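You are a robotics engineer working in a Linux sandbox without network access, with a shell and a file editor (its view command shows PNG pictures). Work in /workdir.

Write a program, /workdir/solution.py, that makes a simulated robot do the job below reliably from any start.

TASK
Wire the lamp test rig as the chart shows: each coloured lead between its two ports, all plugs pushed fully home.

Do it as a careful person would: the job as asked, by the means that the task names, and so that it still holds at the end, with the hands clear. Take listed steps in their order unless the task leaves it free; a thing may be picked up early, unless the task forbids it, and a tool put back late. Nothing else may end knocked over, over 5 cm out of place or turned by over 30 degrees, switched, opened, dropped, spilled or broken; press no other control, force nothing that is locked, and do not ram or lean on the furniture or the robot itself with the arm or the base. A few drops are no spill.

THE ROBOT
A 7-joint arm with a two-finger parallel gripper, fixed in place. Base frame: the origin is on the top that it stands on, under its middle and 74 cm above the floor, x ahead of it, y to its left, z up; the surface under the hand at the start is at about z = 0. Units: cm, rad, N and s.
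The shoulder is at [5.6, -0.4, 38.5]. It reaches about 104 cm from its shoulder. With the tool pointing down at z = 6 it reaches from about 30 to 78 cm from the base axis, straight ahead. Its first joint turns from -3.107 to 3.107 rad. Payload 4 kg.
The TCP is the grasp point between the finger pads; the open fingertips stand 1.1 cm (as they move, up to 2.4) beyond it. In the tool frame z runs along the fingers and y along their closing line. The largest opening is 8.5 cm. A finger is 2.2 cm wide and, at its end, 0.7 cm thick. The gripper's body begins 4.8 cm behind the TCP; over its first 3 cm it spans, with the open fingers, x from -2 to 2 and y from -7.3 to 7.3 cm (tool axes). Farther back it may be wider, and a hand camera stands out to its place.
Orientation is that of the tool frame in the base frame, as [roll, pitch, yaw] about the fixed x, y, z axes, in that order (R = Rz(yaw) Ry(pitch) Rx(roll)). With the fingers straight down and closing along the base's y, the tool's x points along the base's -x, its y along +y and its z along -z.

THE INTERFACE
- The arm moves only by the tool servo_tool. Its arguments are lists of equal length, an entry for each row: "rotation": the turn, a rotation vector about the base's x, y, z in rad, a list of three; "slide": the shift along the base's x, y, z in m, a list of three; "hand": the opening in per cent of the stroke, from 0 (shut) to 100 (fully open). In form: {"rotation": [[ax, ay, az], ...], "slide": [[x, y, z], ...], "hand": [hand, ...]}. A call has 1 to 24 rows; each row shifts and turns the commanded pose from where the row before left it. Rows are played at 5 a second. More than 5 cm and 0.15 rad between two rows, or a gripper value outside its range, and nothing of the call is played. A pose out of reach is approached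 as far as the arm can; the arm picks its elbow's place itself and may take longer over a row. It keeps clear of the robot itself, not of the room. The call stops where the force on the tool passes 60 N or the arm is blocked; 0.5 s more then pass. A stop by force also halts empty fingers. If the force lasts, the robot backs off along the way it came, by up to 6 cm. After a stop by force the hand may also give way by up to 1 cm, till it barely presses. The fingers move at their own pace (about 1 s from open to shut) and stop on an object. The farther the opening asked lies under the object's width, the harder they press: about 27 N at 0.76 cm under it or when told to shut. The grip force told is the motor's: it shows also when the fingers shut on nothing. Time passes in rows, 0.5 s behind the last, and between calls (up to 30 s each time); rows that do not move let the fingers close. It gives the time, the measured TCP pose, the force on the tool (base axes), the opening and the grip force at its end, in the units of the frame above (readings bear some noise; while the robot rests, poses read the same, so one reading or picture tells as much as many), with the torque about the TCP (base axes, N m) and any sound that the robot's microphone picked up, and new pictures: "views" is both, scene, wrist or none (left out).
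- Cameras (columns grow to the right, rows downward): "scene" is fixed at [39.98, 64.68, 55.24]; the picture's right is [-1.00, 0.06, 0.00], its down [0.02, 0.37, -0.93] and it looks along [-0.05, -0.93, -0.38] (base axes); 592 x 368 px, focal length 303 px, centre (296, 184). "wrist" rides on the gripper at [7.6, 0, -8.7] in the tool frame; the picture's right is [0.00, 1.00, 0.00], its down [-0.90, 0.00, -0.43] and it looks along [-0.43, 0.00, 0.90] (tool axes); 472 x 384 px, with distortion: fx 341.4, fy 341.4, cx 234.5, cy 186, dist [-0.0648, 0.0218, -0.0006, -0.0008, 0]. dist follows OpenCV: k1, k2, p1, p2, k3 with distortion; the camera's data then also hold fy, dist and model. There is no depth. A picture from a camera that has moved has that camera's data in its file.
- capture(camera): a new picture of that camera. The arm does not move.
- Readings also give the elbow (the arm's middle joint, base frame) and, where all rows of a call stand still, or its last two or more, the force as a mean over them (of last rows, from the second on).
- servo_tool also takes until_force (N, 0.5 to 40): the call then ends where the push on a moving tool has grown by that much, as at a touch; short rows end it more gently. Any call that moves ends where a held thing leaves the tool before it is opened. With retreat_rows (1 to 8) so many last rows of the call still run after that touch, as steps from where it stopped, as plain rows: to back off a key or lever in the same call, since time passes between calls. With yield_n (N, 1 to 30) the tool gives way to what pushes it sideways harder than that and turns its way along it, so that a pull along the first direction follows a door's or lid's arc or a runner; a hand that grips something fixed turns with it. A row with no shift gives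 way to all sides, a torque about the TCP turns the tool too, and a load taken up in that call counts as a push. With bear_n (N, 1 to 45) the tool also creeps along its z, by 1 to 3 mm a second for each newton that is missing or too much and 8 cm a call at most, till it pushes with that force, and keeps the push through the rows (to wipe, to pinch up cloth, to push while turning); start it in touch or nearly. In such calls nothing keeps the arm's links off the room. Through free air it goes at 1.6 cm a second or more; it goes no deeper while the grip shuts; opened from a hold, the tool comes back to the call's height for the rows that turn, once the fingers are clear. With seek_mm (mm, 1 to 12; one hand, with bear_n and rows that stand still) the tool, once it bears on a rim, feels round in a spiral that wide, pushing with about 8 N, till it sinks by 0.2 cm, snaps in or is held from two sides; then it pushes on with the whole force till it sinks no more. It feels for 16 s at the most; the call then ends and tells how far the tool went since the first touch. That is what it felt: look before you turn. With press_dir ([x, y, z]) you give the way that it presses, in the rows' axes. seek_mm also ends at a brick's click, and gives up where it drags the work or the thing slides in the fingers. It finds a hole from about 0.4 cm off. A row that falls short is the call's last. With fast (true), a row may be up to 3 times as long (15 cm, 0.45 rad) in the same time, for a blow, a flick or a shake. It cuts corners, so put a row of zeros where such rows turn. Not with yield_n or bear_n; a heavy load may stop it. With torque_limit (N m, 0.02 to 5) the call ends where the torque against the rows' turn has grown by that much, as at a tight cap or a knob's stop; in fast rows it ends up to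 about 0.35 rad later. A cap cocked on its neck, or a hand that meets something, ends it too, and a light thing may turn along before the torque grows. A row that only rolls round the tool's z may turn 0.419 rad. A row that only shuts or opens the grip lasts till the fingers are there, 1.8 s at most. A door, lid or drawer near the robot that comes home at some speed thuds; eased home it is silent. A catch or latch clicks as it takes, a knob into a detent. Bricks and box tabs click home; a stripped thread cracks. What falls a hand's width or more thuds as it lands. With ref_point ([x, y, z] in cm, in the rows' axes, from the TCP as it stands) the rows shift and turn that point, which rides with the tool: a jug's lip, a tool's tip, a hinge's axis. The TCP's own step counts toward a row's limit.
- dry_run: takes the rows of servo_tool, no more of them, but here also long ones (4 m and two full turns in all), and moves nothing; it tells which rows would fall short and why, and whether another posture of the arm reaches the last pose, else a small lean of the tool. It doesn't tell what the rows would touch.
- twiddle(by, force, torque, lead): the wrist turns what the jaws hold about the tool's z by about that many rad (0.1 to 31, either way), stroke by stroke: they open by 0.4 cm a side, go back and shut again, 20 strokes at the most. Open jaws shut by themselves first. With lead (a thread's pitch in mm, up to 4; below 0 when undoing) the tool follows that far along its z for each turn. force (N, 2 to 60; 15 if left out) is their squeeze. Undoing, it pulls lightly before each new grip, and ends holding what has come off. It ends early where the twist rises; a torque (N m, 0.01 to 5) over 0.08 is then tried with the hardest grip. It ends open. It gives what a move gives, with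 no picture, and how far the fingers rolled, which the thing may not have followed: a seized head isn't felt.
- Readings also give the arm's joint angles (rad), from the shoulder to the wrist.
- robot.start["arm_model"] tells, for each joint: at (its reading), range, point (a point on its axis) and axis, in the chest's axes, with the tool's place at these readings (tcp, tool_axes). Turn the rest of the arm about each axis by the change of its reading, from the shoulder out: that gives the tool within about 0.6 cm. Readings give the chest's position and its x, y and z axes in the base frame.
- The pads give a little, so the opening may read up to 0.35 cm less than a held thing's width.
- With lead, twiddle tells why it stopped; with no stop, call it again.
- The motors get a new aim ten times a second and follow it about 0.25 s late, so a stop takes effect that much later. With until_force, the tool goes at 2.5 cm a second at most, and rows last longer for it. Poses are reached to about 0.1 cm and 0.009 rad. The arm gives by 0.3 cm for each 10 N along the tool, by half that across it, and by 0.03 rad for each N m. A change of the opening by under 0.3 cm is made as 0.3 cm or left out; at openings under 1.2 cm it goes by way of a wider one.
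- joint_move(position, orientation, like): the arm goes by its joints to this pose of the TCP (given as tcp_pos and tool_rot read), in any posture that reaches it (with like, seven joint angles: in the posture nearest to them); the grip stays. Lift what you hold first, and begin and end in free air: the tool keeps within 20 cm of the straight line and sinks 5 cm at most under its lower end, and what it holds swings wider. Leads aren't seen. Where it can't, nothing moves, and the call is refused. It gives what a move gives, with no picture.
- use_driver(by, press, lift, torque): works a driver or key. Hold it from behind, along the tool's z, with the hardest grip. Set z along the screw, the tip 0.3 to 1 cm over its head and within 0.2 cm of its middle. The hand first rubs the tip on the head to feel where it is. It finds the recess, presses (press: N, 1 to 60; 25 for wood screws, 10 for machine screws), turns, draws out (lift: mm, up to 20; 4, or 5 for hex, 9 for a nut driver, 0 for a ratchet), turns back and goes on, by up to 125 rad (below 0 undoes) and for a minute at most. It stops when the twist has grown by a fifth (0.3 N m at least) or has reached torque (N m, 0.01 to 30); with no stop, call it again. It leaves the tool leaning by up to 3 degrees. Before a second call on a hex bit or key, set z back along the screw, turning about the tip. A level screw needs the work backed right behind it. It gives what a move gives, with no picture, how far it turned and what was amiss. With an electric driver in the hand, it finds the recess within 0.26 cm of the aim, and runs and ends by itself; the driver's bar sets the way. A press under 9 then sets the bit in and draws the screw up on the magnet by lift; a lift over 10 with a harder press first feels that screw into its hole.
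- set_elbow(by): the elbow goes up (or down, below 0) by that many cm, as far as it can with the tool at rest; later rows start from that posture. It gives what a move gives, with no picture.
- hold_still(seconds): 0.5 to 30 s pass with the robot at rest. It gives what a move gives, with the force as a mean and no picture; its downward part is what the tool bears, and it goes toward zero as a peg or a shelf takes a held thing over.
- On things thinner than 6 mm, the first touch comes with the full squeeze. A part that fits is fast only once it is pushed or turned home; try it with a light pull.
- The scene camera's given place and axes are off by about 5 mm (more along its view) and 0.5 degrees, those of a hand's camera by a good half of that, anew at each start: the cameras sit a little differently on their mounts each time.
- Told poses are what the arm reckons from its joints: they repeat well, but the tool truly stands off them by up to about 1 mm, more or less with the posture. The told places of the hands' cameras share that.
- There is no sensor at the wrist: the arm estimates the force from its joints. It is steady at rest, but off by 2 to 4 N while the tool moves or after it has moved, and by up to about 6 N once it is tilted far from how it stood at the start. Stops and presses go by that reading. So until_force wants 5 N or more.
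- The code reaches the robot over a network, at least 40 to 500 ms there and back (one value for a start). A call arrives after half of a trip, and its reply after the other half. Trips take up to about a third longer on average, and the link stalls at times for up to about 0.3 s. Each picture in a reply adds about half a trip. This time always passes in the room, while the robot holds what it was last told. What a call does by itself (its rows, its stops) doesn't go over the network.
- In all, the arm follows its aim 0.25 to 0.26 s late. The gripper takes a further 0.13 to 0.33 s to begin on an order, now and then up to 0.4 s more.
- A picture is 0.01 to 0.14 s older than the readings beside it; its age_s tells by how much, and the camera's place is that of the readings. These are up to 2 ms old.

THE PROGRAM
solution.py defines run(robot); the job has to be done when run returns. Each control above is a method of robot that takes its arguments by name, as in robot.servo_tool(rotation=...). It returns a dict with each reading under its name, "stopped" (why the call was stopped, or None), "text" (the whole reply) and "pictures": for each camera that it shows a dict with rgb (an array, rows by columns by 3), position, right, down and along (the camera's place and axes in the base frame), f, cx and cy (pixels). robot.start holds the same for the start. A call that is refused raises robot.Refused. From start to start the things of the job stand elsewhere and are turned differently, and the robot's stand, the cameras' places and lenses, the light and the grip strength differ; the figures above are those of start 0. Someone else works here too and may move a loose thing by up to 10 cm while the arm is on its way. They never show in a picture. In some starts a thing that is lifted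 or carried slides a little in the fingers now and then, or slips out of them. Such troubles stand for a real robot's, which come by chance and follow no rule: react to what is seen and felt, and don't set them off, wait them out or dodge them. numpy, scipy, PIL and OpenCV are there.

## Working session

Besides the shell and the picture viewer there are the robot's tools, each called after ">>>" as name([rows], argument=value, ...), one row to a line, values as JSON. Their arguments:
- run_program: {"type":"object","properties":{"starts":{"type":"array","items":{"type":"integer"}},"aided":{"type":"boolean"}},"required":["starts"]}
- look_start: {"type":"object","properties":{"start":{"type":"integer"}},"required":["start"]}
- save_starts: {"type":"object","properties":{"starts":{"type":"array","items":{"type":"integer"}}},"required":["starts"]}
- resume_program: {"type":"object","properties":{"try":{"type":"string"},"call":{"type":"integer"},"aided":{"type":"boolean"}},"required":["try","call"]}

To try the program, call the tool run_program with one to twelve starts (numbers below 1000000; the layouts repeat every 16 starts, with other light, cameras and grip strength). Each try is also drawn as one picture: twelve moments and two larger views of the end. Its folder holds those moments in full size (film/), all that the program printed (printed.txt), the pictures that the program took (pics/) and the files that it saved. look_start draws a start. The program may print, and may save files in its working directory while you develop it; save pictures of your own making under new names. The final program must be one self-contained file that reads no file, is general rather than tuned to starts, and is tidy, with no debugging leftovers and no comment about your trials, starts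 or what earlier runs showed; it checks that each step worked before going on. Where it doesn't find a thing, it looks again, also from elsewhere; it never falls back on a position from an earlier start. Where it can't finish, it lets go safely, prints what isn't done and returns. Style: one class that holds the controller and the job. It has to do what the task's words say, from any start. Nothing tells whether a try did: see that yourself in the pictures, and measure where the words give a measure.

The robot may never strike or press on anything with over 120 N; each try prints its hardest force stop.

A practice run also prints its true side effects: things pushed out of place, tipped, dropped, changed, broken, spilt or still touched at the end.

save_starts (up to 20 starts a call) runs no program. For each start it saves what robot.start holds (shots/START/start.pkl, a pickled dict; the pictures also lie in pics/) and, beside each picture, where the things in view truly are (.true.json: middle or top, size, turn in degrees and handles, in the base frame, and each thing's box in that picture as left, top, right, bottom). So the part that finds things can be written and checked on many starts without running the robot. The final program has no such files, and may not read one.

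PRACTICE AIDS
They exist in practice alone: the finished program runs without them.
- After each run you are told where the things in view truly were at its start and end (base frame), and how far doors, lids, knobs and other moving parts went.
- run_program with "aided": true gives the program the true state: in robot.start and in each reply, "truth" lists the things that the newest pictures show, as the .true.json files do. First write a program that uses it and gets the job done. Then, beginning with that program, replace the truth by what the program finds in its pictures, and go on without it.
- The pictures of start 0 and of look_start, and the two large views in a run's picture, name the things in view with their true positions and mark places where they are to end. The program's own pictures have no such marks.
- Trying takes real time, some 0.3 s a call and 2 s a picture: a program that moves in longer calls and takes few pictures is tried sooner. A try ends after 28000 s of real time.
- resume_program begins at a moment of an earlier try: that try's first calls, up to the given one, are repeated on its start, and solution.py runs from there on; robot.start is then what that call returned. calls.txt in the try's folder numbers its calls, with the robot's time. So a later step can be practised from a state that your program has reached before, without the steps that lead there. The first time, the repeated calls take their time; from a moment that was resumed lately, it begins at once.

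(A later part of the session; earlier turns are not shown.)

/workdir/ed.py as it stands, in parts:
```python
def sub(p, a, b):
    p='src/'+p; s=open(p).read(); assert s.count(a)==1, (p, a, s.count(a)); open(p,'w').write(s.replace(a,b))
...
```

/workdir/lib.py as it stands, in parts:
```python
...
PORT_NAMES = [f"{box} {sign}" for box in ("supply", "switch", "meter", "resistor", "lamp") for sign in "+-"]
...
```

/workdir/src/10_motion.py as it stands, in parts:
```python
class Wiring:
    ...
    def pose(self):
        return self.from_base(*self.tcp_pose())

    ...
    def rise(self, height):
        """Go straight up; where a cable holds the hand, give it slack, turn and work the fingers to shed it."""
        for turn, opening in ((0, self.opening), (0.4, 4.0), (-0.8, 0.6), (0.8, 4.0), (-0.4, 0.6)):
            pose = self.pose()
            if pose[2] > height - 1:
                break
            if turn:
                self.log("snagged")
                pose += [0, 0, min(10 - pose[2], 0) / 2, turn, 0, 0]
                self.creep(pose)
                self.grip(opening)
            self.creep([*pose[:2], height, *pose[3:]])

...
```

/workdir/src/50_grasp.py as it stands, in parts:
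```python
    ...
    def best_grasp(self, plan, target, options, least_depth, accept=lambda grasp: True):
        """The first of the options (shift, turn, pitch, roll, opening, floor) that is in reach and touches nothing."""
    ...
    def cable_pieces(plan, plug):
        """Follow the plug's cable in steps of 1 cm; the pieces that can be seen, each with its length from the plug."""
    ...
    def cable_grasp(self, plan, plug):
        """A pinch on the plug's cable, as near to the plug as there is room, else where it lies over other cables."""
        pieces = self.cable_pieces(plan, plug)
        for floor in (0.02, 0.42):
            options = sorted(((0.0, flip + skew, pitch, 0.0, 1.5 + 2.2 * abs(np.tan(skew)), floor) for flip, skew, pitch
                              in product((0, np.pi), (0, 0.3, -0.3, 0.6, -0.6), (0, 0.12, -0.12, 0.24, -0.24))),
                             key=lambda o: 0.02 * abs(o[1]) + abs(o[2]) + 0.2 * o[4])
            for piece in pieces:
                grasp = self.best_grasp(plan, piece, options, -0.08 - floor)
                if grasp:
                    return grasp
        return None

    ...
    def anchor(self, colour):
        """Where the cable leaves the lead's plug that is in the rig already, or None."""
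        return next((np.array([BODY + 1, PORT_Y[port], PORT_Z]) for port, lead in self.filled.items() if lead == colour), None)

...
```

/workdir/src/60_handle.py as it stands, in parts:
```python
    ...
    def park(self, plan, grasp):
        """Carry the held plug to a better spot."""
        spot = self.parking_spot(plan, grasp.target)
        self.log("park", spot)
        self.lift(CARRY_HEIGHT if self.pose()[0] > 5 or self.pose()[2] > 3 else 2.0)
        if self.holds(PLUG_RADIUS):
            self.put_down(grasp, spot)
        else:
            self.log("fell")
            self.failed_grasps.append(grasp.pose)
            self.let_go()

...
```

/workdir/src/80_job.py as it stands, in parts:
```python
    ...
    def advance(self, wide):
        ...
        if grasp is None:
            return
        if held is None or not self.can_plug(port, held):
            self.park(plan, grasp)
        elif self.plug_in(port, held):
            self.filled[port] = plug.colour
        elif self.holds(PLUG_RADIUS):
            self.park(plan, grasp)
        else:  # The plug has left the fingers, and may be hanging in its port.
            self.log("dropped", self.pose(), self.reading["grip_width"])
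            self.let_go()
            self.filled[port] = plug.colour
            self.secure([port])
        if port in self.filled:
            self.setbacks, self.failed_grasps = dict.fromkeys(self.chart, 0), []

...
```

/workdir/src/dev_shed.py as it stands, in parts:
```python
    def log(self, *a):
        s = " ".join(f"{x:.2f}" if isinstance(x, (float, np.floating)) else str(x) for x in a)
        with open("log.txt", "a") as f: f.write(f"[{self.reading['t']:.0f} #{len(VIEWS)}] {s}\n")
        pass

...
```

```bash
cd /workdir && cat src/70_insert.py src/40_bench.py src/45_measure.py
```

```text
    # ------------------------------------------------------------------ plugging in

    @staticmethod
    def socket_pose(port, held, gap):
        """The pose that has the held plug level and its pin's tip gap in front of a port."""
        middle = np.array([gap + PIN + BODY / 2, PORT_Y[port], PORT_Z])
        turn = -held[3], -held[4], 0.0
        return np.array([*(middle - hand_axes(*turn) @ held[:3]), *turn])

    def give(self, point, force):
        """Shift of a point and turn of the tool, in the base frame, as the joints yield to a force there."""
        pivots, axes, _ = self.linkage(self.reading["joint angles"])
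        jacobian = np.c_[np.cross(axes, point - pivots) / 100, axes].T
        twist = jacobian @ (JOINT_GIVE * (force @ jacobian[:3]))
        return 100 * twist[:3], twist[3:]

    def press(self, line, held, force, rock=True):
        """Push along the port's axis with about this force, aiming off by as much as the arm will yield.

        Rocking the plug a little about its pin keeps the pin from wedging."""
        place, axes = self.to_base(np.array([self.pose()[0], *line[1:]]))
        inward = -turn_z(self.heading) @ EX
        pin = place + axes @ (FINGERS_DOWN @ held[:3] + TIP * EZ) + inward * (BODY / 2 + PIN / 2)
        shift, turn = self.give(pin, force * inward)
        leans = np.array([0.025 * EZ, 0.04 * np.cross(EZ, inward)])
        leans = [0 * EZ, *np.repeat([*leans, *-leans], 2 if rock else 0, axis=0), 0 * EZ]
        turns = Rotation.from_rotvec(turn + leans).as_matrix()
        self.play([(pin + shift + turn @ (place - pin), turn @ axes) for turn in turns], rest=2)
        return self.reading["force"] @ -inward

    def feel_for_hole(self, port, held):
        """Let the pin find the hole by touch; gives the plug's place in the hand, corrected by where the hole was."""
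        self.aim = self.tcp_pose()
        self.play([self.aim], rest=2, bear_n=9, seek_mm=5, press_dir=(-turn_z(self.heading) @ EX).tolist())
        self.aim, pose = self.tcp_pose(), self.pose()
        plug = Rotation.from_euler("ZYX", held[3:]).as_matrix()
        pin = pose[:3] + hand_axes(*pose[3:]) @ (held[:3] - (BODY / 2 + PIN - 0.4) * plug[:, 0])
        self.log("seek", pin - [0, PORT_Y[port], PORT_Z], self.reading["stopped"])
        return held + [*(plug @ [0, PORT_Y[port] - pin[1], PORT_Z - pin[2]]), 0, 0, 0]

    def push_home(self, port, held):
        """Push harder and harder until the plug snaps home; True if it does."""
        line, self.heard = self.socket_pose(port, held, 0.0), ""
        self.trace = []  # log
        for force in (6, 9, 12, 15, 18, 21, 24, 27):
            felt = self.press(line, held, force, rock=force > 6)
            depth = line[0] - self.pose()[0]
            self.trace.append(f"{force}:{felt:.0f}/{depth:.2f}")  # log
            if "snap" in self.heard or felt > 21 or depth > PIN + 0.3 or (force >= 12 and depth < 0.4):
                break
        home = "snap" in self.heard
        if home:
            self.press(line, held, 15)
        self.log(" ".join(self.trace), self.pose() - line, self.reading["force"])
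        self.press(line, held, 0, rock=False)
        self.log("HOME" if home else "MISS", self.pose() - line, self.reading["force"])
        return home

    def leave_port(self):
        self.grip(READY_OPENING)
        self.move(self.pose() + [0.8, 0, 0, 0, 0, 0], step=0.4, until_force=9)
        self.let_go()

    def plug_in(self, port, held):
        """Carry the held plug to its port, push it home and let go; False if it is not home."""
        front = self.socket_pose(port, held, 2.0)
        if not (self.lift(CARRY_HEIGHT) and self.creep([*front[:2], CARRY_HEIGHT, *front[3:]], step=1.0)):
            return False
        self.creep(front, step=0.8, rest=2)
        for attempt in range(3):
            held = self.measure_carried(held)
            if held is None or not self.can_plug(port, held):
                return False
            self.creep(self.socket_pose(port, held, 0.6), step=0.5, rest=2)
            self.move(self.socket_pose(port, held, -0.3), step=0.15, until_force=6, rest=2)
            if attempt:
                held = self.feel_for_hole(port, held)
            if self.push_home(port, held):
                self.leave_port()
                return True
            self.move(self.socket_pose(port, held, 2.0), step=0.3, until_force=30, rest=2)
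        return False

    def seize(self, port, gap):
        """Grip a plug that stands out of its port by gap; gives its place in the hand, or None."""
        held = np.array([-0.4, 0, 0.45, 0, -0.04, 0])
        pose = self.socket_pose(port, held, gap - PIN)
        self.opening = READY_OPENING
        if self.visit(self.backed(pose, 1.8), rest=1):
            self.move(pose, step=0.25, until_force=6, rest=1)
        short = self.pose()[2] - pose[2]
        if short < 0.4:
            self.grip(0.0)
        return held - [0, 0, short, 0, 0, 0] if short < 0.4 and self.holds(PLUG_RADIUS) else None

    def reseat(self, port, gap):
        self.log("reseat", port, gap)
        held = self.seize(port, gap)
        if held is not None:
            self.push_home(port, held)
        self.leave_port()

    def lay_anew(self, plan, colour):
        """Draw a half-wired lead from its port, lift it free of the others and lay it along the front of the bench."""
        port = next(port for port in self.chart[colour] if port in self.filled)
        self.log("anew", colour, port)
        held = self.seize(port, 0.0)
        if held is None or not self.move(self.socket_pose(port, held, 1.5), step=0.3, until_force=30):
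            self.leave_port()
            return
        del self.filled[port]
        plug = SimpleNamespace(colour=colour, place=np.array([16.5, -20, PLUG_RADIUS]), yaw=np.pi / 2, radius=PLUG_RADIUS)
        self.lift(CARRY_HEIGHT)
        for place in ((14, -5, CABLE_LENGTH + 7), (16.5, 0, CABLE_LENGTH + 2), (*plug.place[:2], CARRY_HEIGHT)):
            if self.holds(PLUG_RADIUS):
                self.creep([*place, plug.yaw, 0, 0])
        self.park(plan, SimpleNamespace(target=plug, option=(-held[0], 0, 0), pose=self.pose(), depth=held[2]))

    def inspect(self, ports):
        """Look at the plugs in these ports: how far each stands out. Those that are not there are struck off."""
        gaps = np.arange(-0.3, 1.5, 0.03)
        scores, votes = {port: 0 for port in ports}, {port: [] for port in ports}
        for y in BOX_PITCH * np.arange(-2, 3):
            near = [port for port in ports if abs(PORT_Y[port] - y) < 0.8 * BOX_PITCH]
            if not near:
                continue
            view = self.look(self.vantage(np.array([2.0, y, PORT_Z]), 25, 0, 0.3))
            self.log("inspect")
            match, plan = self.edge_matcher(view, np.zeros(6)), self.map_bench(view, PORT_Z)
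            for port in near:
                plugs = np.array(list(product(gaps + PORT_RIM + BODY / 2, PORT_Y[port] + np.array([-0.05, 0, 0.05]),
                                              [PORT_Z], [0], [0], (-0.3, -0.1, 0.1, 0.3))))
                scores[port] += match(plugs).reshape(len(gaps), -1).max(axis=1)
                votes[port].append(self.shows(plan, self.filled[port], [2.0, PORT_Y[port], PORT_Z], 0.0))
        for port in ports:
            if not any(votes[port]):
                self.log("absent", port)
                del self.filled[port]
        self.log("gaps", {port: round(float(gaps[np.argmax(scores[port])]), 2) for port in ports})
        return {port: gaps[np.argmax(scores[port])] for port in ports if port in self.filled}

    # ------------------------------------------------------------------ finding plugs and cables

    def covered(self, view, ports):
        """Mask of the picture's parts that show the fingers, the rig or the plugs in these ports."""
        mask = np.zeros(view.rgb.shape[:2], np.uint8)
        blocks = [((-BOX_DEPTH - 1, -RIG_END - 0.2, 0), (0.1, RIG_END + 0.2, BOX_TOP + 0.2))]
        blocks += [((0, PORT_Y[port] - 0.8, PORT_Z - 0.8), (4.0, PORT_Y[port] + 0.8, PORT_Z + 0.8)) for port in ports]
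        for low, high in blocks:
            for y in np.arange(low[1], high[1], 2.0):
                corners = np.array([(a, b, c) for a in (low[0], high[0]) for b in (y, min(y + 2, high[1]))
                                    for c in (low[2], high[2])])
                if np.all((corners - view.position) @ view.axes[:, 2] > 1):
                    cv2.fillConvexPoly(mask, cv2.convexHull(np.int32(project(view, corners))), 1)
        pose = self.from_base(*view.tcp)
        mask[int(project(view, pose[:3] + tool_axes(*pose[3:]) @ [1.3, 0, 0])[1]):] = 1
        return mask

    def map_bench(self, view, height=PLUG_RADIUS):
        """Plan view of the bench: how much each cell looks like each lead, where bulky things are, what is seen."""
        cells = grid([*MAP_CORNER, height], EX, EY, *(np.arange(size) * CELL for size in MAP_SHAPE))
        covered = sample(view, np.float32(self.covered(view, self.filled if height < PORT_Z else ())), cells, outside=2.0)
        seen, framed = covered == 0, cv2.erode(np.uint8(covered <= 1), np.ones((51, 51)), borderValue=0) > 0
        tint = sample(view, tints(cv2.GaussianBlur(view.rgb, (0, 0), 0.6)), cells)
        middle = seen & (cells[..., 0] > 0) & (cells[..., 0] < BENCH_EDGE) & (abs(cells[..., 1]) < RIG_END + 2)
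        if middle.sum() > 4000:
            self.wood = np.median(tint[middle], axis=0)
        warm, cool, light = np.moveaxis(tint - self.wood, -1, 0)
        darkness = -light - backdrop(-light, seen, 2.6)
        colours = {"red": ramp(warm, 0.18, 0.4) * ramp(cool, -0.2, -0.05),
                   "yellow": ramp(-cool, 0.2, 0.45) * ramp(warm, -0.25, -0.1),
                   "green": ramp(-warm, 0.2, 0.42) * ramp(-cool, -0.2, -0.08),
                   "blue": ramp(cool, 0.33, 0.45) * ramp(cool - backdrop(cool, seen, 2.6), 0.1, 0.2)}
        plain = 1 - np.max(list(colours.values()), axis=0)
        colours = {name: share + plain * (fill_gaps(share, 0.7) - share) for name, share in colours.items()}
        hued = np.max(list(colours.values()), axis=0)
        dark = ramp(darkness + 2 * np.minimum(cool, 0.25), 0.45, 0.7) * ramp(darkness, 0.1, 0.25)
        crossing = cv2.dilate((hued + plain - 1) * dark * ramp(darkness, 0.4, 0.6), np.ones((3, 3)))
        bare = 1 - cv2.dilate(hued, np.ones((5, 5)))
        colours["black"] = np.max([crossing, dark * bare, fill_gaps(dark * bare, 0.9) * ramp(cool, 0.1, 0.2) * bare], axis=0)
        grey = ramp(cool, 0.15, 0.25) * ramp(warm, -0.42, -0.32)
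        solid = np.max([colours["red"], colours["yellow"], grey, ramp(-light, 0.5, 0.7) * ramp(cool, 0.1, 0.2)], axis=0)
        solid = fill_gaps(solid * (seen & (cells[..., 0] < BENCH_EDGE)), 0.55)
        sighted = np.maximum(cv2.blur(np.float32(seen), (47, 47)), 0.5)
        cores = seen & (cv2.blur(solid, (47, 47)) > 0.78 * sighted)
        bulky = (cv2.dilate(np.uint8(cores), np.ones((57, 57))) > 0) & (solid + colours["blue"] > 0.1)
        return SimpleNamespace(colours={name: np.float32(share * (seen & ~bulky)) for name, share in colours.items()},
                               seen=seen, framed=framed, bulky=bulky, cells=cells)

    @staticmethod
    def plug_pattern():
        """Weights for a plug that points along the rows: its parts count for it, the same colour beside it against."""
        along, across = np.mgrid[-50:51, -16:17] * CELL
        across = abs(across)
        body = (abs(along) < BODY / 2) & (across < PLUG_RADIUS)
        sleeve = (along <= -BODY / 2) & (along > -2.4) & (across < 0.35)
        cable = (along <= -2.4) & (across < 0.22)
        beside = (abs(along) < 2.3) & (across < 1.15) & ~body & ~sleeve & ((across > 0.25) | (along < 0))
        ahead = (along > 2.9) & (across < 0.5)
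        parts = ((body, 0.62), (sleeve, 0.2), (cable, 0.18), (beside, -0.7), (ahead, -0.12))
        return cv2.GaussianBlur(np.float32(sum(weight * part / part.sum() for part, weight in parts)), (0, 0), 0.8)

    def find_plugs(self, plan, colour, region):
        """Loose plugs of a colour in a region: each with the body's middle, the direction of its cable and a score."""
        own, pattern, plugs = plan.colours[colour], self.plug_pattern(), []
        others = np.max([share for name, share in plan.colours.items() if name != colour], axis=0)
        evidence = np.maximum(own, 0.35 * np.maximum(others, np.float32(~plan.seen)))
        bulk = cv2.blur(own, (13, 13)) * region
        for _ in range(14):
            _, peak, _, spot = cv2.minMaxLoc(bulk)
            if peak < 0.55:
                break
            cv2.circle(bulk, spot, round(1.3 / CELL), 0, -1)

            def fit(angle):
                c, s = np.cos(angle), np.sin(angle)
                turn = np.array([[c, s], [-s, c]])
                patch = cv2.warpAffine(evidence, np.c_[turn, spot - turn @ [26, 66]], (53, 133),
                                       flags=cv2.INTER_LINEAR | cv2.WARP_INVERSE_MAP)
                _, score, _, corner = cv2.minMaxLoc(cv2.matchTemplate(patch, pattern, cv2.TM_CCORR))
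                return score, angle, (spot + turn @ (np.array(corner) - [10, 16]))[::-1]

            rough = max(map(fit, np.arange(0, 2 * np.pi, 0.13)), key=lambda f: f[0])
            score, angle, cell = max(map(fit, rough[1] + np.linspace(-0.12, 0.12, 13)), key=lambda f: f[0])
            place = np.array([*(MAP_CORNER + cell * CELL), PLUG_RADIUS])
            if score > 0.62:
                plugs.append(SimpleNamespace(colour=colour, place=place, yaw=wrap(angle + np.pi), tilt=0.0,
                                             radius=PLUG_RADIUS, score=score))
        return plugs

    def scan(self, view, earlier=None, focus=None):
        """Plan view with its loose plugs, best first. An earlier one fills its gaps; a focus narrows the search."""
        plan, known = self.map_bench(view), []
        region = plan.framed & (focus is None or np.linalg.norm(plan.cells - focus, axis=-1) < 8)
        if earlier is not None:
            plan.bulky |= earlier.bulky
            plan.colours = {name: np.where(plan.seen, share, earlier.colours[name]) * ~plan.bulky
                            for name, share in plan.colours.items()}
            plan.seen |= earlier.seen
            known = [plug for plug in earlier.plugs if focus is None or np.linalg.norm(plug.place - focus) > 3]
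        plan.plugs = []
        for colour in self.chart:
            wanted, ends = len(self.open_ports(colour)), []
            found = self.find_plugs(plan, colour, region) if wanted else []
            for plug in sorted(found + [plug for plug in known if plug.colour == colour], key=lambda plug: -plug.score):
                if len(ends) < wanted and all(np.linalg.norm(plug.place - end.place) > 2.0 for end in ends):
                    ends.append(plug)
            plan.plugs += ends
        return plan

    @staticmethod
    def shows(plan, colour, place, yaw):
        """Whether a plan view has a plug's colour at its place, as far as that place is in sight."""
        offset = (plan.cells - place) @ turn_z(yaw)
        body = plan.seen & (abs(offset[..., 0]) < BODY / 2) & (abs(offset[..., 1]) < PLUG_RADIUS)
        others = np.max([share for name, share in plan.colours.items() if name != colour], axis=0)
        own, bare = plan.colours[colour][body].sum(), (1 - others)[body].sum()
        return bare < 100 or own > 0.45 * bare

    # ------------------------------------------------------------------ measuring a plug from close by

    @staticmethod
    def edge_matcher(view, frame):
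        """A function that tells how well plugs (rows of x, y, z, yaw, pitch, roll in a frame) lie on the view's edges."""
        x, radius, angle = np.moveaxis([pair for line in PLUG_LINES for pair in zip(line, line[1:])], -1, 0)
        side = np.stack([x, radius * np.sin(np.radians(angle)), radius * np.cos(np.radians(angle))], -1)
        edges = np.concatenate([side, side * [1, -1, 1]])
        zoom = 3
        fine = cv2.resize(view.rgb.astype(np.float32), None, fx=zoom, fy=zoom, interpolation=cv2.INTER_CUBIC)
        fine = cv2.GaussianBlur(fine, (0, 0), zoom / 2)
        slopes = [cv2.Sobel(fine, -1, *order, scale=zoom / 8) for order in ((0, 1), (1, 0))]

        def match(plugs):
            points = np.einsum("nij,ekj->neki", Rotation.from_euler("ZYX", plugs[:, 3:]).as_matrix(), edges)
            pixels = project(view, frame[:3] + (points + plugs[:, None, None, :3]) @ hand_axes(*frame[3:]).T)
            start, run = pixels[:, :, 0], pixels[:, :, 1] - pixels[:, :, 0]
            normal = run * [1, -1] / (np.linalg.norm(run, axis=-1, keepdims=True) + 1e-9)
            contrast = 0
            for share in np.linspace(0.12, 0.88, 6):
                spots = np.float32((start + share * run + 0.5) * zoom - 0.5)
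                contrast += sum(cv2.remap(slope, spots, None, cv2.INTER_LINEAR) * normal[..., k, None]
                                for k, slope in enumerate(slopes))
            return np.log1p(np.linalg.norm(contrast, axis=-1) / 6).mean(axis=1)

        return match

    def measure_held(self, expected, belief):
        """Place and turn of the held plug in the hand's frame, or None; belief favours likely ones a little."""
        match = self.edge_matcher(self.picture(), self.pose())
        spread = np.array([1.0, 0.25, 0.9, 0.06, 0.36, 0.5])
        plugs = expected + np.array(list(product(np.arange(-0.9, 0.91, 0.05), np.arange(-0.16, 0.17, 0.08),
                                                 (-0.4, 0, 0.4), [0], np.arange(-0.32, 0.33, 0.04), [0])))
        scores, dice = match(plugs), np.random.default_rng(0)
        plugs = plugs[np.argsort(-scores - belief(plugs))[:8]].repeat(100, axis=0)
        plugs += dice.normal(size=plugs.shape) * [0.06, 0.03, 0.1, 0.01, 0.02, 0.12]
        for _ in range(10):
            best = plugs[np.argsort((plugs[:, 3] / 0.2) ** 2 - match(plugs) - belief(plugs))[:50]]
            held = best.mean(axis=0)
            plugs = np.clip(dice.multivariate_normal(held, 1.8 * np.cov(best.T), 300), expected - spread, expected + spread)
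        self.log("   held", held, "margin", match(held[None])[0] - np.median(scores), self.held_truth(held))
        return held if match(held[None])[0] > np.median(scores) + 0.55 else None

    def measure_taken(self, plug):
        """The same for a plug that has just been gripped: most likely it rests on the bench as it was seen."""
        pose = self.pose()
        axes = hand_axes(*pose[3:])
        expected = np.array([*((plug.place - pose[:3]) @ axes * [1, 0, 1]), 0, plug.tilt - pose[4], 0])

        def belief(plugs):
            tilt, change = plugs[:, 4] + pose[4], plugs - expected
            underside = pose[2] + plugs[:, :3] @ axes[2] - PLUG_RADIUS * np.cos(tilt) - 1.3 * abs(np.sin(tilt))
            return (0.08 * bump(underside / 0.1) + 0.02 * bump(change[:, 4] / 0.05) - 0.8 * change[:, 4] ** 2
                    - 0.15 * change[:, 0] ** 2)

        return self.measure_held(expected, belief)

    def measure_carried(self, held):
        """The same for a plug that has been measured before: most likely it has not slid since."""
        def belief(plugs):
            change = np.linalg.norm((plugs - held) * [1, 0, 1, 0, 2, 0], axis=1)
            return 0.1 * bump(change / 0.1) - 0.1 * change ** 2

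        return self.measure_held(held * [1, 0, 1, 0, 1, 1], belief) if self.holds(PLUG_RADIUS) else None
```

```bash
cd /workdir && ls runs | tail -30; cat lg.sh; python sm.py '039_*' | cut -c1-260
```

```text
034_start125
034_start126
034_start127
035_start0
035_start1
035_start12
035_start4
035_start6
035_start7
036_start128
036_start129
036_start130
036_start131
036_start135
036_start136
036_start140
036_start142
036_start143
036_start152
036_start156
036_start168
037_start156
038_start156
039_start132
039_start144
039_start145
039_start151
039_start172
039_start184
039_start200
#!/bin/bash
# lg.sh runprefix_start [from-time]
f=$(ls runs/$1/log.txt); awk -v t=${2:-0} '{x=substr($1,2)+0; if(x>=t)print}' $f | grep -v -e refine -e touch -e " grip " | grep -v -P "^\S+ \S+ 6:.*snap" | tr -s ' ' | sed 's/the force on the tool changed by as much as was asked[^[]*/force /; s/\[ /[/g; s/ \]/]/g' | cut -c1-130
039_start132 home [-1.42 -0.    0.01] [0.04 0.03 0.04] margin 1.01 yel3 
  #16 yel6(3,21,-1.1;0.88) pull 
  #18 yel6(10,15,-0.8;0.84) park yel6 blu4 blu9 
  #36 bla5(15,13,-1.7;0.87) stop( the held thing left th 15,12,7.3) dropped [14.81 11.92  7.34 -1.71  0.04 - absent 5 gaps {5: 0.72} bla5 bla1 red0 
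  #57 red2(11,9,-1.4;0.77) pull 
  #59 red2(11,7,-1.5;0.84) pull stop(F 14,-12,2.1) stop(F 14,-12,2.0) 
  #61 red2(12,5,-1.5;0.78) pull stop(F 14,-9,2.0) stop(F 14,-9,2.0) 
  #63 red2(12,4,-1.4;0.72) pull 
  #65 red2(17,-3,-2.8;0.89) park 
  #68 red2(15,-1,2.8;0.90) OK stop(F 3,-11,15.5) stop(F 3,-11,15.6) snagged gre8 
  #78 gre7(18,-12,1.7;0.87) OK gaps {3: -0.03, 6: -0.03, 4: -0.0, 9: -0 reseat 5 0.18 <21:18/1.45 24:21/1.46 27:24/1.47> MISS gaps {3: -0.0, 6: -0.0, 4: 0.03, 9: -0.0 
  filled 10 t=1368
039_start144 home [-1.4  -0.02  0.04] [0.02 0.03 0.02] margin 0.87 
  #11 yel6(2,17,-1.5;0.86) roll [ 1.41 16.88  1.51  0.    0.3   0.  rolled [ 4.95 16.92  1.05  0.    0.3   0 yel6 yel3 blu4 
  #28 blu9(7,19,-1.6;0.90) stop(F 3,20,3.8) OK red0 bla5 
  #43 red2(11,9,-1.4;0.79) park bla1 red2 gre8 
  #62 gre7(18,-12,1.7;0.87) OK gaps {6: -0.03, 3: -0.03, 4: -0.03, 9: 0 
  filled 10 t=926
039_start145 home [-1.47 -0.02 -0.06] [0.06 0.03 0.07] margin 0.81 yel6 
  #16 yel3(2,-17,0.9;0.82) pull yel3 blu4 blu9 red0 bla5 bla1 
  #57 gre8(18,20,-1.5;0.88) park gre8 
  #71 gre7(19,-11,1.8;0.87) OK gaps {6: -0.03, 3: -0.03, 4: -0.03, 9: - anew red 0 park stop(F 14,-19,0.3) red0 
  #94 red2(17,7,-1.6;0.87) OK gaps {6: -0.0, 3: -0.0, 4: -0.0, 9: -0.0 
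  filled 10 t=1156
039_start151 home [-1.42 -0.    0.04] [0.05 0.04 0.03] margin 1.0 yel6 
  #16 yel3(2,-21,1.2;0.80) pull 
  #18 yel3(7,-13,0.6;0.86) park yel3 blu4 blu9 red0 bla5 bla1 
  #51 red2(11,8,-1.4;0.78) park stop(F 15,-1,0.8) red2 gre8 
  #65 gre7(17,-12,1.7;0.87) stop(F 3,11,3.7) OK gaps {6: -0.03, 3: -0.0, 4: -0.0, 9: -0. 
  filled 10 t=896
039_start172 home [-1.4  -0.01  0.02] [0.03 0.03 0.06] margin 0.95 yel6 
  #16 yel3(2,-18,1.0;0.79) pull 
  #18 yel3(9,-12,0.6;0.83) stop(F 8,-13,1.0) park 
  #21 yel3(7,-11,0.6;0.83) stop(F 3,-7,4.0) OK blu4 blu9 red0 bla5 bla1 
  #51 red2(11,8,-1.3;0.89) park red2 gre8 
  #65 gre7(17,-12,1.7;0.87) stop(F 3,11,3.7) OK gaps {6: -0.06, 3: -0.0, 4: -0.03, 9: -0 
  filled 10 t=914
039_start184 home [-1.43 -0.03  0.01] [0.04 0.04 0.04] margin 0.86 yel3 
  #17 yel6(2,17,-1.0;0.85) pull yel6 blu4 blu9 red0 bla5 bla1 
  #58 gre8(19,21,-1.5;0.87) pull gre8 
  #68 red2(11,8,-1.4;0.68) pull take failed 0.03 0.00 no take 
  #70 red2(11,8,-1.4;0.69) pull take failed 0.02 0.00 no take 
  #72 red2(11,8,-1.4;0.68) pull take failed 0.00 0.00 no take 
  #74 red2(11,8,-1.4;0.69) pull 
  #76 red2(11,8,-1.4;0.70) pull stop(F 12,-1,0.4) stop(F 12,-2,2.1) stop(F 12,-2,2.0) stop(F 12,-1,0.8) 
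  #78 red2(11,8,-1.4;0.71) pull stop(F 13,-11,11.6) stop(F 12,-11,12.8) snagged stop(F 12,-11,13.1) stop(F 11,-11,13.6) snagged anew red 0 park gre7 red0 
  #94 red2(18,4,-1.3;0.89) OK gaps {3: -0.03, 6: -0.03, 4: -0.03, 9: 0 reseat 1 0.15 <18:15/1.47 21:18/1.47 24:22/1.48> MISS gaps {3: -0.03, 6: -0.03, 4: -0.03, 9: - 
  filled 10 t=1564
039_start200 home [-1.41  0.    0.  ] [0.06 0.03 0.09] margin 0.93 yel3 
  #16 yel6(3,17,-0.9;0.86) pull stop(F 13,10,0.6) yel6 blu4 blu9 red0 bla5 bla1 
  #48 red2(11,9,-1.3;0.72) pull take failed 0.07 0.00 no take 
  #50 red2(11,9,-1.4;0.72) pull take failed 0.05 0.00 no take 
  #52 red2(11,8,-1.4;0.71) pull take failed -0.01 0.00 no take 
  #54 red2(11,8,-1.4;0.71) pull take failed 0.02 0.00 no take 
  #56 red2(11,8,-1.4;0.71) pull take failed 0.07 0.04 no take 
  #58 red2(11,8,-1.4;0.72) pull take failed 0.05 0.00 no take anew red 0 park red0 
  #66 red2(17,6,-1.6;0.83) park red2 
  #75 gre8(19,21,-1.5;0.87) pull 
  #77 gre8(15,14,-2.1;0.88) park gre8 
  #85 gre7(19,-11,1.8;0.87) OK gaps {3: -0.0, 6: -0.0, 4: -0.03, 9: -0. 
  filled 10 t=1362
```

```bash
cd /workdir && cat show.py; ./lg.sh 039_start200 | grep -n -A30 "red 2" | head -60; ls runs/039_start200/pics | head -100 | tr '\n' ' '
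```

```text
import sys
from solution import *; from data import *
# show.py run cols scale crop(x0,x1,y0,y1|-) idx...
w,V=load(sys.argv[1],Wiring); c=sys.argv[4]; idx=[int(i) for i in sys.argv[5:]]
sl=np.s_[:,:] if c=='-' else (lambda a:np.s_[a[2]:a[3],a[0]:a[1]])([int(x) for x in c.split(',')])
mont([bgr(V[i].rgb[sl]) for i in idx],'v/a.png',int(sys.argv[2]),float(sys.argv[3]),[str(i) for i in idx])
56:[585 #48] == red 2 [10.94 8.56 0.65] -1.34 0.72
57-[585 #48] pull [12.08 -3.66 0.2] 10 [0. 0. 0. 0. 1.5 0.42] [13.75 -5.78 0.19]
58-[599 #48] short 0.18
59-[601 #48] take failed 0.07 0.00
60-[606 #48] no take
61:[624 #50] == red 2 [10.95 8.56 0.65] -1.38 0.72
62-[624 #50] pull [12.03 -4.71 0.2] 11 [0. 0. 0. 0. 1.5 0.42] [13.63 -6.93 0.25]
63-[639 #50] short 0.16
64-[640 #50] take failed 0.05 0.00
65-[646 #50] no take
66:[664 #52] == red 2 [11. 8.24 0.65] -1.41 0.71
67-[664 #52] pull [11.64 -3.07 0.2] 9 [0. -0.6 0.24 0. 3.01 0.42] [13.4 -5.07 0.13]
68-[680 #52] short -0.01
69-[681 #52] take failed -0.01 0.00
70-[686 #52] no take
71:[707 #54] == red 2 [11.01 8.32 0.65] -1.43 0.71
72-[707 #54] pull [11.79 -3.97 0.2] 10 [0. 0. 0.12 0. 1.5 0.42] [13.6 -6.06 0.18]
73-[722 #54] short 0.03
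74-[723 #54] take failed 0.02 0.00
75-[728 #54] no take
76:[746 #56] == red 2 [11. 8.24 0.65] -1.41 0.71
77-[746 #56] pull [11.97 -5.04 0.2] 11 [0. 0. 0.24 0. 1.5 0.42] [13.63 -7.23 0.24]
78-[762 #56] short 0.12
79-[768 #56] take failed 0.07 0.04
80-[773 #56] no take
81:[792 #58] == red 2 [10.99 8.08 0.65] -1.41 0.72
82-[792 #58] pull [12.76 -9.12 0.2] 15 [0. 0. 0. 0. 1.5 0.42] [13.4 -11.46 0.44]
83-[808 #58] short 0.04
84-[810 #58] take failed 0.05 0.00
85-[815 #58] no take
86-[826 #59] anew red 0
87-[876 #59] park [14. -19.75 0. 1.57 0. 0.]
88-[908 #61] == red 0 [13.32 -19.73 0.65] 1.28 0.89
89-[908 #61] grasp [0.45 0. 0.04 0. 2.3 0.1] 0.51
90-[918 #62] short 0.08
91-[921 #63] held [-0.34 0.07 0.42 0. -0.03 -0.01] margin 1.28 
92-[932 #64] held [-0.33 -0.12 0.43 0. -0.02 -0.] margin 1.17 
93-[949 #64] 6:5/0.42 9:5/0.85 12:9/1.00 15:8/1.44 [-1.44 -0.04 -0. -0. 0.01 0.] [10.9, 10.0, -0.8]
94-[951 #64] HOME [-1.44 -0.03 -0. 0. 0. -0.] [0.7, 1.1, 0.2]
95:[974 #66] == red 2 [17.42 6.32 0.65] -1.62 0.83
96-[974 #66] grasp [0.45 0. 0.04 0. 2.3 0.43] 0.18
97-[987 #67] short -0.01
98-[989 #68] held [-0.22 -0.09 0.08 0. -0.04 0.02] margin 0.95 
99-[989 #68] park [15.5 5.25 0. -1.59 0. 0.]
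100:[1022 #70] == red 2 [15.51 5.2 0.65] -1.56 0.90
101-[1022 #70] grasp [0.45 0. 0.04 0. 2.3 0.1] 0.51
102-[1035 #71] short 0.13
103-[1038 #72] held [-0.34 -0.1 0.39 0. -0.05 0.03] margin 0.97 
104-[1053 #73] held [-0.5 -0.13 0.4 0.01 -0.05 -0.01] margin 1.14 
105-[1071 #73] 6:4/0.35 9:3/0.77 12:8/0.94 15:6/1.38 [-1.4 -0.03 0.01 -0. 0. -0.] [9.0, 11.2, 0.5]
106-[1072 #73] HOME [-1.39 -0.03 0.01 -0. 0. -0.] [-0.1, 1.0, 1.5]
107-[1095 #75] == green 8 [18.82 20.96 0.65] -1.54 0.87
108-[1095 #75] pull [18.93 17.56 0.2] 1 [0. -0.3 0.24 0. 2.18 0.02] [13.2 11.57 0.]
109-[1108 #75] short -0.02
110-[1144 #77] == green 8 [14.96 14.5 0.65] -2.10 0.88
111-[1144 #77] grasp [0. 3.14 -0.15 0. 2.3 0.08] 0.41
112-[1154 #78] short 0.06
113-[1155 #78] park [16. 9.25 0. -1.48 0. 0.]
114-[1190 #80] == green 8 [15.88 9.74 0.65] -1.69 0.88
115-[1190 #80] grasp [0.45 0. 0.04 0. 2.3 0.1] 0.51
000_scene.json 000_scene.png 000_wrist.json 000_wrist.png 005_wrist.json 005_wrist.png 007_wrist.json 007_wrist.png 010_wrist.json 010_wrist.png 012_wrist.json 012_wrist.png 015_wrist.json 015_wrist.png 017_wrist.json 017_wrist.png 020_wrist.json 020_wrist.png 022_wrist.json 022_wrist.png 028_wrist.json 028_wrist.png 032_wrist.json 032_wrist.png 035_wrist.json 035_wrist.png 040_wrist.json 040_wrist.png 046_wrist.json 046_wrist.png 066_wrist.json 066_wrist.png 070_wrist.json 070_wrist.png 087_wrist.json 087_wrist.png 091_wrist.json 091_wrist.png 093_wrist.json 093_wrist.png 098_wrist.json 098_wrist.png 103_wrist.json 103_wrist.png 122_wrist.json 122_wrist.png 125_wrist.json 125_wrist.png 128_wrist.json 128_wrist.png 132_wrist.json 132_wrist.png 137_wrist.json 137_wrist.png 154_wrist.json 154_wrist.png 157_wrist.json 157_wrist.png 161_wrist.json 161_wrist.png 165_wrist.json 165_wrist.png 170_wrist.json 170_wrist.png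 186_wrist.json 186_wrist.png 190_wrist.json 190_wrist.png 192_wrist.json 192_wrist.png 197_wrist.json 197_wrist.png 201_wrist.json 201_wrist.png 218_wrist.json 218_wrist.png 221_wrist.json 221_wrist.png 224_wrist.json 224_wrist.png 229_wrist.json 229_wrist.png 233_wrist.json 233_wrist.png 250_wrist.json 250_wrist.png 253_wrist.json 253_wrist.png 255_wrist.json 255_wrist.png 259_wrist.json 259_wrist.png 264_wrist.json 264_wrist.png 280_wrist.json 280_wrist.png 283_wrist.json 283_wrist.png 294_wrist.json 294_wrist.png 
```

```bash
cd /workdir && python show.py 039_start200 2 1.6 - 46 47 48 49 && echo ok
```

```text
ok
```

View /workdir/v/a.png

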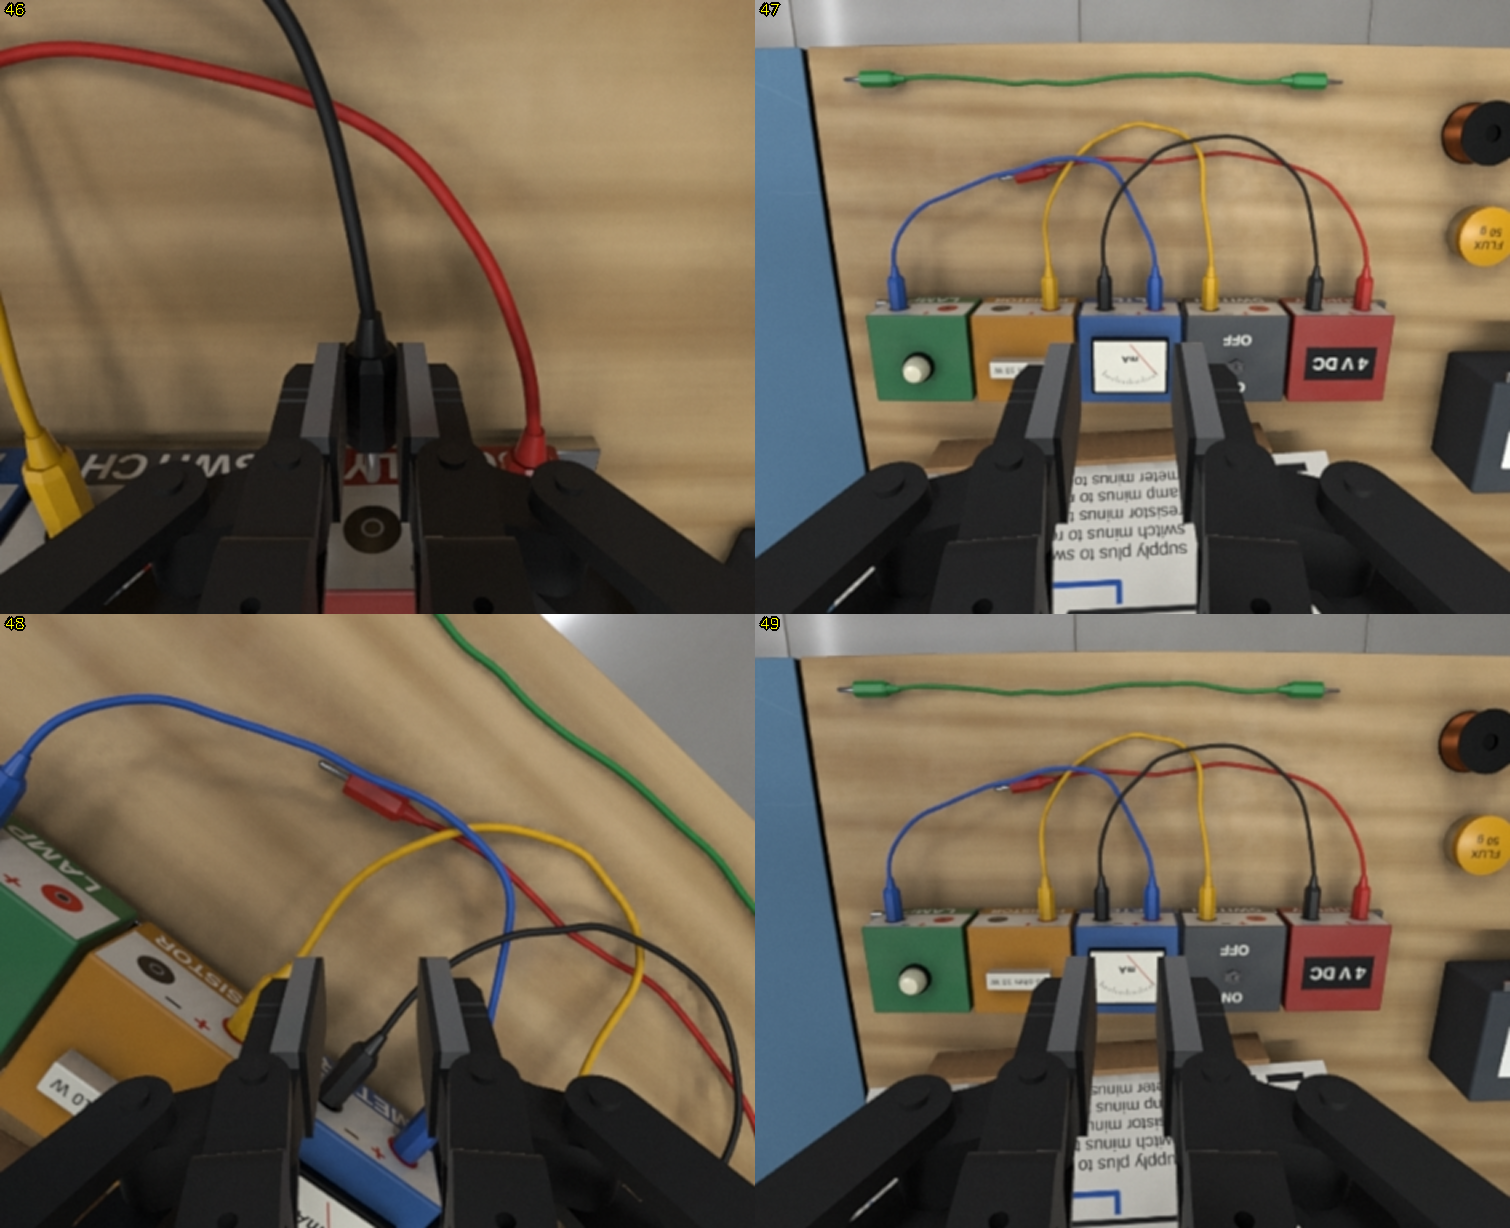

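```bash
cd /workdir && cat > t_pulls.py <<'E'
import glob,re,collections
rows=[]
for f in sorted(glob.glob('runs/0[23]*/log.txt')):
    if int(f[5:8])<28: continue
    L=open(f).read().splitlines(); filled=collections.Counter(); cur=None
    for i,l in enumerate(L):
        m=re.search(r'== (\w+) (\d+) \[(.*?)\]',l)
        if m: cur=(m.group(1),int(m.group(2)),m.group(3))
        if 'HOME' in l and cur: filled[cur[0]]+=1
        if 'anew' in l: filled[l.split()[-2]]-=1
        m=re.search(r'\] pull \[(.*?)\] (\d+) \[(.*?)\]',l)
        if m:
            nxt=[]
            for k in L[i+1:]:
                if '==' in k: nxt.append(re.sub(r'\s+',' ',k.split('==')[1])[:32]); break
                if 'no take' in k: nxt.append('NOTAKE')
                if 'snagged' in k: nxt.append('SNAG')
                if 'anew' in k: nxt.append('ANEW')
            rows.append((filled[cur[0]]>0,cur[0],int(m.group(2)),m.group(3).split()[-1],f[5:-8],re.sub(r'\s+',' ',cur[2]),nxt))
for r in sorted(rows):
    if r[0] or r[2]>5: print(*r)
print(len(rows))
E
python t_pulls.py
```

```text
False yellow 8 0.42 031_start105  3.12 -16.56 0.65 ['NOTAKE', ' blue 4 [ 7.44 -19.92 0.65] 1.58']
False yellow 8 0.42 036_start129  2.65 -14. 0.65 ['NOTAKE', ' yellow 6 [ 3.88 21.52 0.65] -1.']
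False yellow 9 0.02 033_start113  2.71 -14. 0.65 ['NOTAKE', ' yellow 6 [ 3.88 21.69 0.65] -1.']
True black 2 0.02 036_start156 4.63 4.85 0.65 ['SNAG', 'SNAG', ' black 5 [7.68 2.71 0.65] 0.50 0']
True black 11 0.02 036_start156  2.98 -3.83 0.65 ['NOTAKE', ' black 1 [ 6.02 -4.31 0.65] -1.8']
True green 15 0.02 030_start8 19.53 27.85 0.65 ['SNAG', ' green 8 [14.38 23.74 0.65] -2.4']
True red 1 0.02 029_start8 11.84 3.22 0.65 [' red 2 [16.48 -1.76 0.65] -0.93 ']
True red 1 0.42 031_start101 12.09 8.72 0.65 [' red 2 [10.9 5.93 0.65] -1.49 0.']
True red 1 0.42 033_start108 10.2 9.36 0.65 [' red 2 [9.52 8.61 0.65] -1.19 0.']
True red 2 0.02 031_start107 13.09 8.25 0.65 [' red 2 [10.16 3.83 0.65] -1.23 0']
True red 3 0.02 039_start132 11.54 4.26 0.65 [' red 2 [17.12 -3.25 0.65] -2.82 ']
True red 4 0.02 036_start156  9.84 11.7 0.65 [' red 0 [14.35 6.78 0.65] -0.84 0']
True red 7 0.02 039_start184 11.01 8.11 0.65 [' red 2 [11.01 8.17 0.65] -1.41 0']
True red 8 0.02 029_start8 11.04 8.91 0.65 [' red 2 [11.84 3.22 0.65] -1.12 0']
True red 9 0.42 039_start184 11.02 8.09 0.65 ['NOTAKE', ' red 2 [11. 8.08 0.65] -1.39 0.6']
True red 9 0.42 039_start200 11. 8.24 0.65 ['NOTAKE', ' red 2 [11.01 8.32 0.65] -1.43 0']
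True red 10 0.42 039_start184 11.05 8.27 0.65 ['NOTAKE', ' red 2 [11.02 8.09 0.65] -1.39 0']
True red 10 0.42 039_start200 10.94 8.56 0.65 ['NOTAKE', ' red 2 [10.95 8.56 0.65] -1.38 0']
True red 10 0.42 039_start200 11.01 8.32 0.65 ['NOTAKE', ' red 2 [11. 8.24 0.65] -1.41 0.7']
True red 11 0.02 039_start132 11.74 4.89 0.65 [' red 2 [11.54 4.26 0.65] -1.36 0']
True red 11 0.42 039_start200 10.95 8.56 0.65 ['NOTAKE', ' red 2 [11. 8.24 0.65] -1.41 0.7']
True red 11 0.42 039_start200 11. 8.24 0.65 ['NOTAKE', ' red 2 [10.99 8.08 0.65] -1.41 0']
True red 12 0.02 031_start104 11.47 8.81 0.65 [' red 2 [12.35 7.04 0.65] -1.43 0']
True red 12 0.02 033_start111 1.26 7.73 0.65 [' red 2 [ 5.09 -0.16 0.65] -0.54 ']
True red 12 0.02 033_start113 11.9 8.58 0.65 [' green 8 [18.49 19.92 0.65] -1.5']
True red 12 0.02 036_start129 11.77 8.59 0.65 [' green 8 [18.5 19.92 0.65] -1.54']
True red 12 0.02 036_start143 1.35 7.76 0.65 [' red 2 [5.93 0.76 0.65] -0.67 0.']
True red 13 0.02 036_start168 11.65 8.24 0.65 [' red 2 [12.35 6.66 0.65] -1.36 0']
True red 14 0.02 039_start132 11.42 7.13 0.65 [' red 2 [11.74 4.89 0.65] -1.49 0']
True red 14 0.42 039_start184 11. 8.08 0.65 ['NOTAKE', ' red 2 [10.98 8.11 0.65] -1.38 0']
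True red 15 0.02 036_start136 11.84 8.19 0.65 [' green 8 [18.71 21.04 0.65] -1.5']
True red 15 0.42 039_start184 10.98 8.11 0.65 [' red 2 [11.01 8.11 0.65] -1.38 0']
True red 15 0.42 039_start184 11.01 8.17 0.65 ['SNAG', 'SNAG', 'ANEW', ' green 7 [ 18.88 -11.2 0.65] 1.8']
True red 15 0.42 039_start200 10.99 8.08 0.65 ['NOTAKE', 'ANEW', ' red 0 [ 13.32 -19.73 0.65] 1.28']
True red 18 0.02 039_start132 11.27 8.81 0.65 [' red 2 [11.42 7.13 0.65] -1.49 0']
True yellow 1 0.02 029_start14  3.9 20.01 0.65 ['SNAG', ' yellow 6 [10.16 13.95 0.65] -0.']
True yellow 1 0.02 029_start8  2.52 17.37 0.65 [' yellow 6 [10.84 11.68 0.65] -0.']
True yellow 1 0.02 030_start2  1.71 -17.36 0.65 [' yellow 3 [ 9.46 -12.5 0.65] 1.0']
True yellow 1 0.02 031_start100  2.97 21.2 0.65 [' yellow 6 [ 9.51 15.29 0.65] -0.']
True yellow 1 0.02 031_start104  2.51 17.32 0.65 [' yellow 6 [11.03 12.12 0.65] -0.']
True yellow 1 0.02 031_start105  4.46 19.14 0.65 ['SNAG', ' yellow 6 [ 9.94 14.64 0.65] -0.']
True yellow 1 0.02 031_start106  2.32 19.3 0.65 [' yellow 6 [10.09 13.62 0.65] -0.']
True yellow 1 0.02 031_start107  1.7 -18.04 0.65 [' yellow 3 [ 9.58 -13.46 0.65] 1.']
True yellow 1 0.02 033_start108  1.95 -17.76 0.65 [' yellow 3 [ 9.85 -12.46 0.65] 0.']
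True yellow 1 0.02 033_start108  9.83 -12.43 0.65 [' yellow 3 [16.23 -8.93 0.65] 0.8']
True yellow 1 0.02 033_start113  1.81 -17.06 0.65 [' yellow 3 [ 9.45 -11.27 0.65] 0.']
True yellow 1 0.02 033_start114  1.76 -17.14 0.65 [' yellow 3 [ 9.18 -11.59 0.65] 0.']
True yellow 1 0.02 036_start130  1.76 -17.36 0.65 [' yellow 3 [ 9.64 -11.73 0.65] 0.']
True yellow 1 0.02 036_start136  2.57 17.22 0.65 [' yellow 6 [10.99 12.07 0.65] -0.']
True yellow 1 0.02 036_start140  1.97 -17.78 0.65 [' yellow 3 [ 9.75 -12.27 0.65] 0.']
True yellow 1 0.02 036_start140  9.75 -12.27 0.65 [' yellow 3 [16.26 -9.32 0.65] 0.7']
True yellow 1 0.02 036_start143  2.47 20.81 0.65 [' yellow 6 [10.81 15.47 0.65] -0.']
True yellow 1 0.02 036_start152  2.55 17.33 0.65 [' yellow 6 [11.2 12.26 0.65] -0.6']
True yellow 1 0.02 036_start156  1.92 -17.78 0.65 [' yellow 3 [ 9.64 -12.21 0.65] 0.']
True yellow 1 0.02 036_start156  9.64 -12.21 0.65 [' yellow 3 [16.17 -9.34 0.65] 0.8']
True yellow 1 0.02 039_start132  2.94 21.22 0.65 [' yellow 6 [ 9.63 15.4 0.65] -0.8']
True yellow 1 0.02 039_start145  1.87 -17.2 0.65 [' yellow 3 [ 9.46 -11.63 0.65] 0.']
True yellow 1 0.02 039_start172  1.96 -17.85 0.65 [' yellow 3 [ 9.48 -12.26 0.65] 0.']
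True yellow 1 0.02 039_start184  2.5 17.43 0.65 [' yellow 6 [10.37 11.72 0.65] -0.']
True yellow 1 0.02 039_start200  2.62 17.32 0.65 [' yellow 6 [10.43 11.59 0.65] -0.']
True yellow 1 0.42 036_start131  2.94 17.86 0.65 [' yellow 6 [10.14 12.04 0.65] -0.']
True yellow 2 0.02 031_start106  2.43 19.34 0.65 ['NOTAKE', ' yellow 6 [ 2.32 19.3 0.65] -0.9']
True yellow 5 0.02 031_start103  1.74 -20.6 0.65 ['NOTAKE', ' yellow 3 [ 1.74 -20.52 0.65] 1.']
True yellow 6 0.02 031_start103  1.74 -20.52 0.65 [' yellow 3 [ 6.77 -13.54 0.65] 0.']
True yellow 6 0.02 039_start151  1.74 -20.52 0.65 [' yellow 3 [ 6.71 -13.22 0.65] 0.']
True yellow 7 0.02 033_start115 13.97 12.84 0.65 [' yellow 6 [11.46 7.77 0.65] -1.4']
True yellow 7 0.02 036_start129  7.33 -1.5 0.65 ['ANEW', ' yellow 3 [ 16.75 -22.31 0.65] 1']
True yellow 9 0.02 029_start6  2.53 -19.7 0.65 [' yellow 3 [ 7.55 -11.98 0.65] 0.']
True yellow 9 0.02 031_start102  2.37 -19.38 0.65 [' yellow 3 [ 7.76 -11.84 0.65] 0.']
True yellow 9 0.02 033_start115 11.46 7.77 0.65 [' yellow 6 [13.84 0.98 0.65] -0.9']
True yellow 12 0.02 036_start135  1.8 -20.6 0.65 [' yellow 3 [ 5.52 -12.63 0.65] 0.']
True yellow 16 0.02 033_start115 13.84 0.98 0.65 [' yellow 6 [ 16.16 -10.69 0.65] -']
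82
```

```bash
cd /workdir && cat ed.py && python - <<'E'
from ed import *
sub('50_grasp.py','''        """A pinch on the plug's cable, as near to the plug as there is room, else where it lies over other cables."""
        pieces = self.cable_pieces(plan, plug)
        for floor in (0.02, 0.42):
''','''        """A pinch on the plug's cable, as near to the plug as there is room, else where it lies over other cables.

        A cable that is fast at its other end has too little slack to be drawn from far off."""
        pieces = self.cable_pieces(plan, plug)
        for floor, reach in ((0.02, np.inf if self.anchor(plug.colour) is None else 10), (0.42, 3)):
''')
sub('50_grasp.py','''            for piece in pieces:
                grasp = self.best_grasp(plan, piece, options, -0.08 - floor)
                if grasp:''','''            for piece in pieces:
                grasp = piece.length <= reach and self.best_grasp(plan, piece, options, -0.08 - floor)
                if grasp:''')
sub('10_motion.py','''                self.log("snagged")
''','''                self.log("snagged")
                print("A cable holds the hand; shedding it.")
''')
sub('60_handle.py','''            self.log("fell")
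''','''            self.log("fell")
            print(f"A {grasp.target.colour} plug has slipped from the fingers.")
''')
sub('80_job.py','''        else:  # The plug has left the fingers, and may be hanging in its port.
            self.log("dropped", self.pose(), self.reading["grip_width"])
''','''        else:
            self.log("dropped", self.pose(), self.reading["grip_width"])
            print(f"A {plug.colour} plug has slipped from the fingers; looking whether it hangs in its port.")
''')
sub('70_insert.py','''        self.log("reseat", port, gap)
''','''        self.log("reseat", port, gap)
        print(f"The plug in {PORT_NAMES[port]} stands out; pushing it home.")
''')
sub('70_insert.py','''        self.log("anew", colour, port)
''','''        self.log("anew", colour, port)
        print(f"The free end of the {colour} lead cannot be taken; laying the lead anew.")
''')
sub('70_insert.py','''                self.log("absent", port)
''','''                self.log("absent", port)
                print(f"There is no plug in {PORT_NAMES[port]}.")
''')
E
./build.sh src/dev_run.py && python -c "import solution"
```

```text
def sub(p, a, b):
    p='src/'+p; s=open(p).read(); assert s.count(a)==1, (p, a, s.count(a)); open(p,'w').write(s.replace(a,b))
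def cut(p, a, b, new):
    p='src/'+p; s=open(p).read(); i=s.index(a); j=s.index(b, i) if b else len(s); open(p,'w').write(s[:i]+new+s[j:])
```

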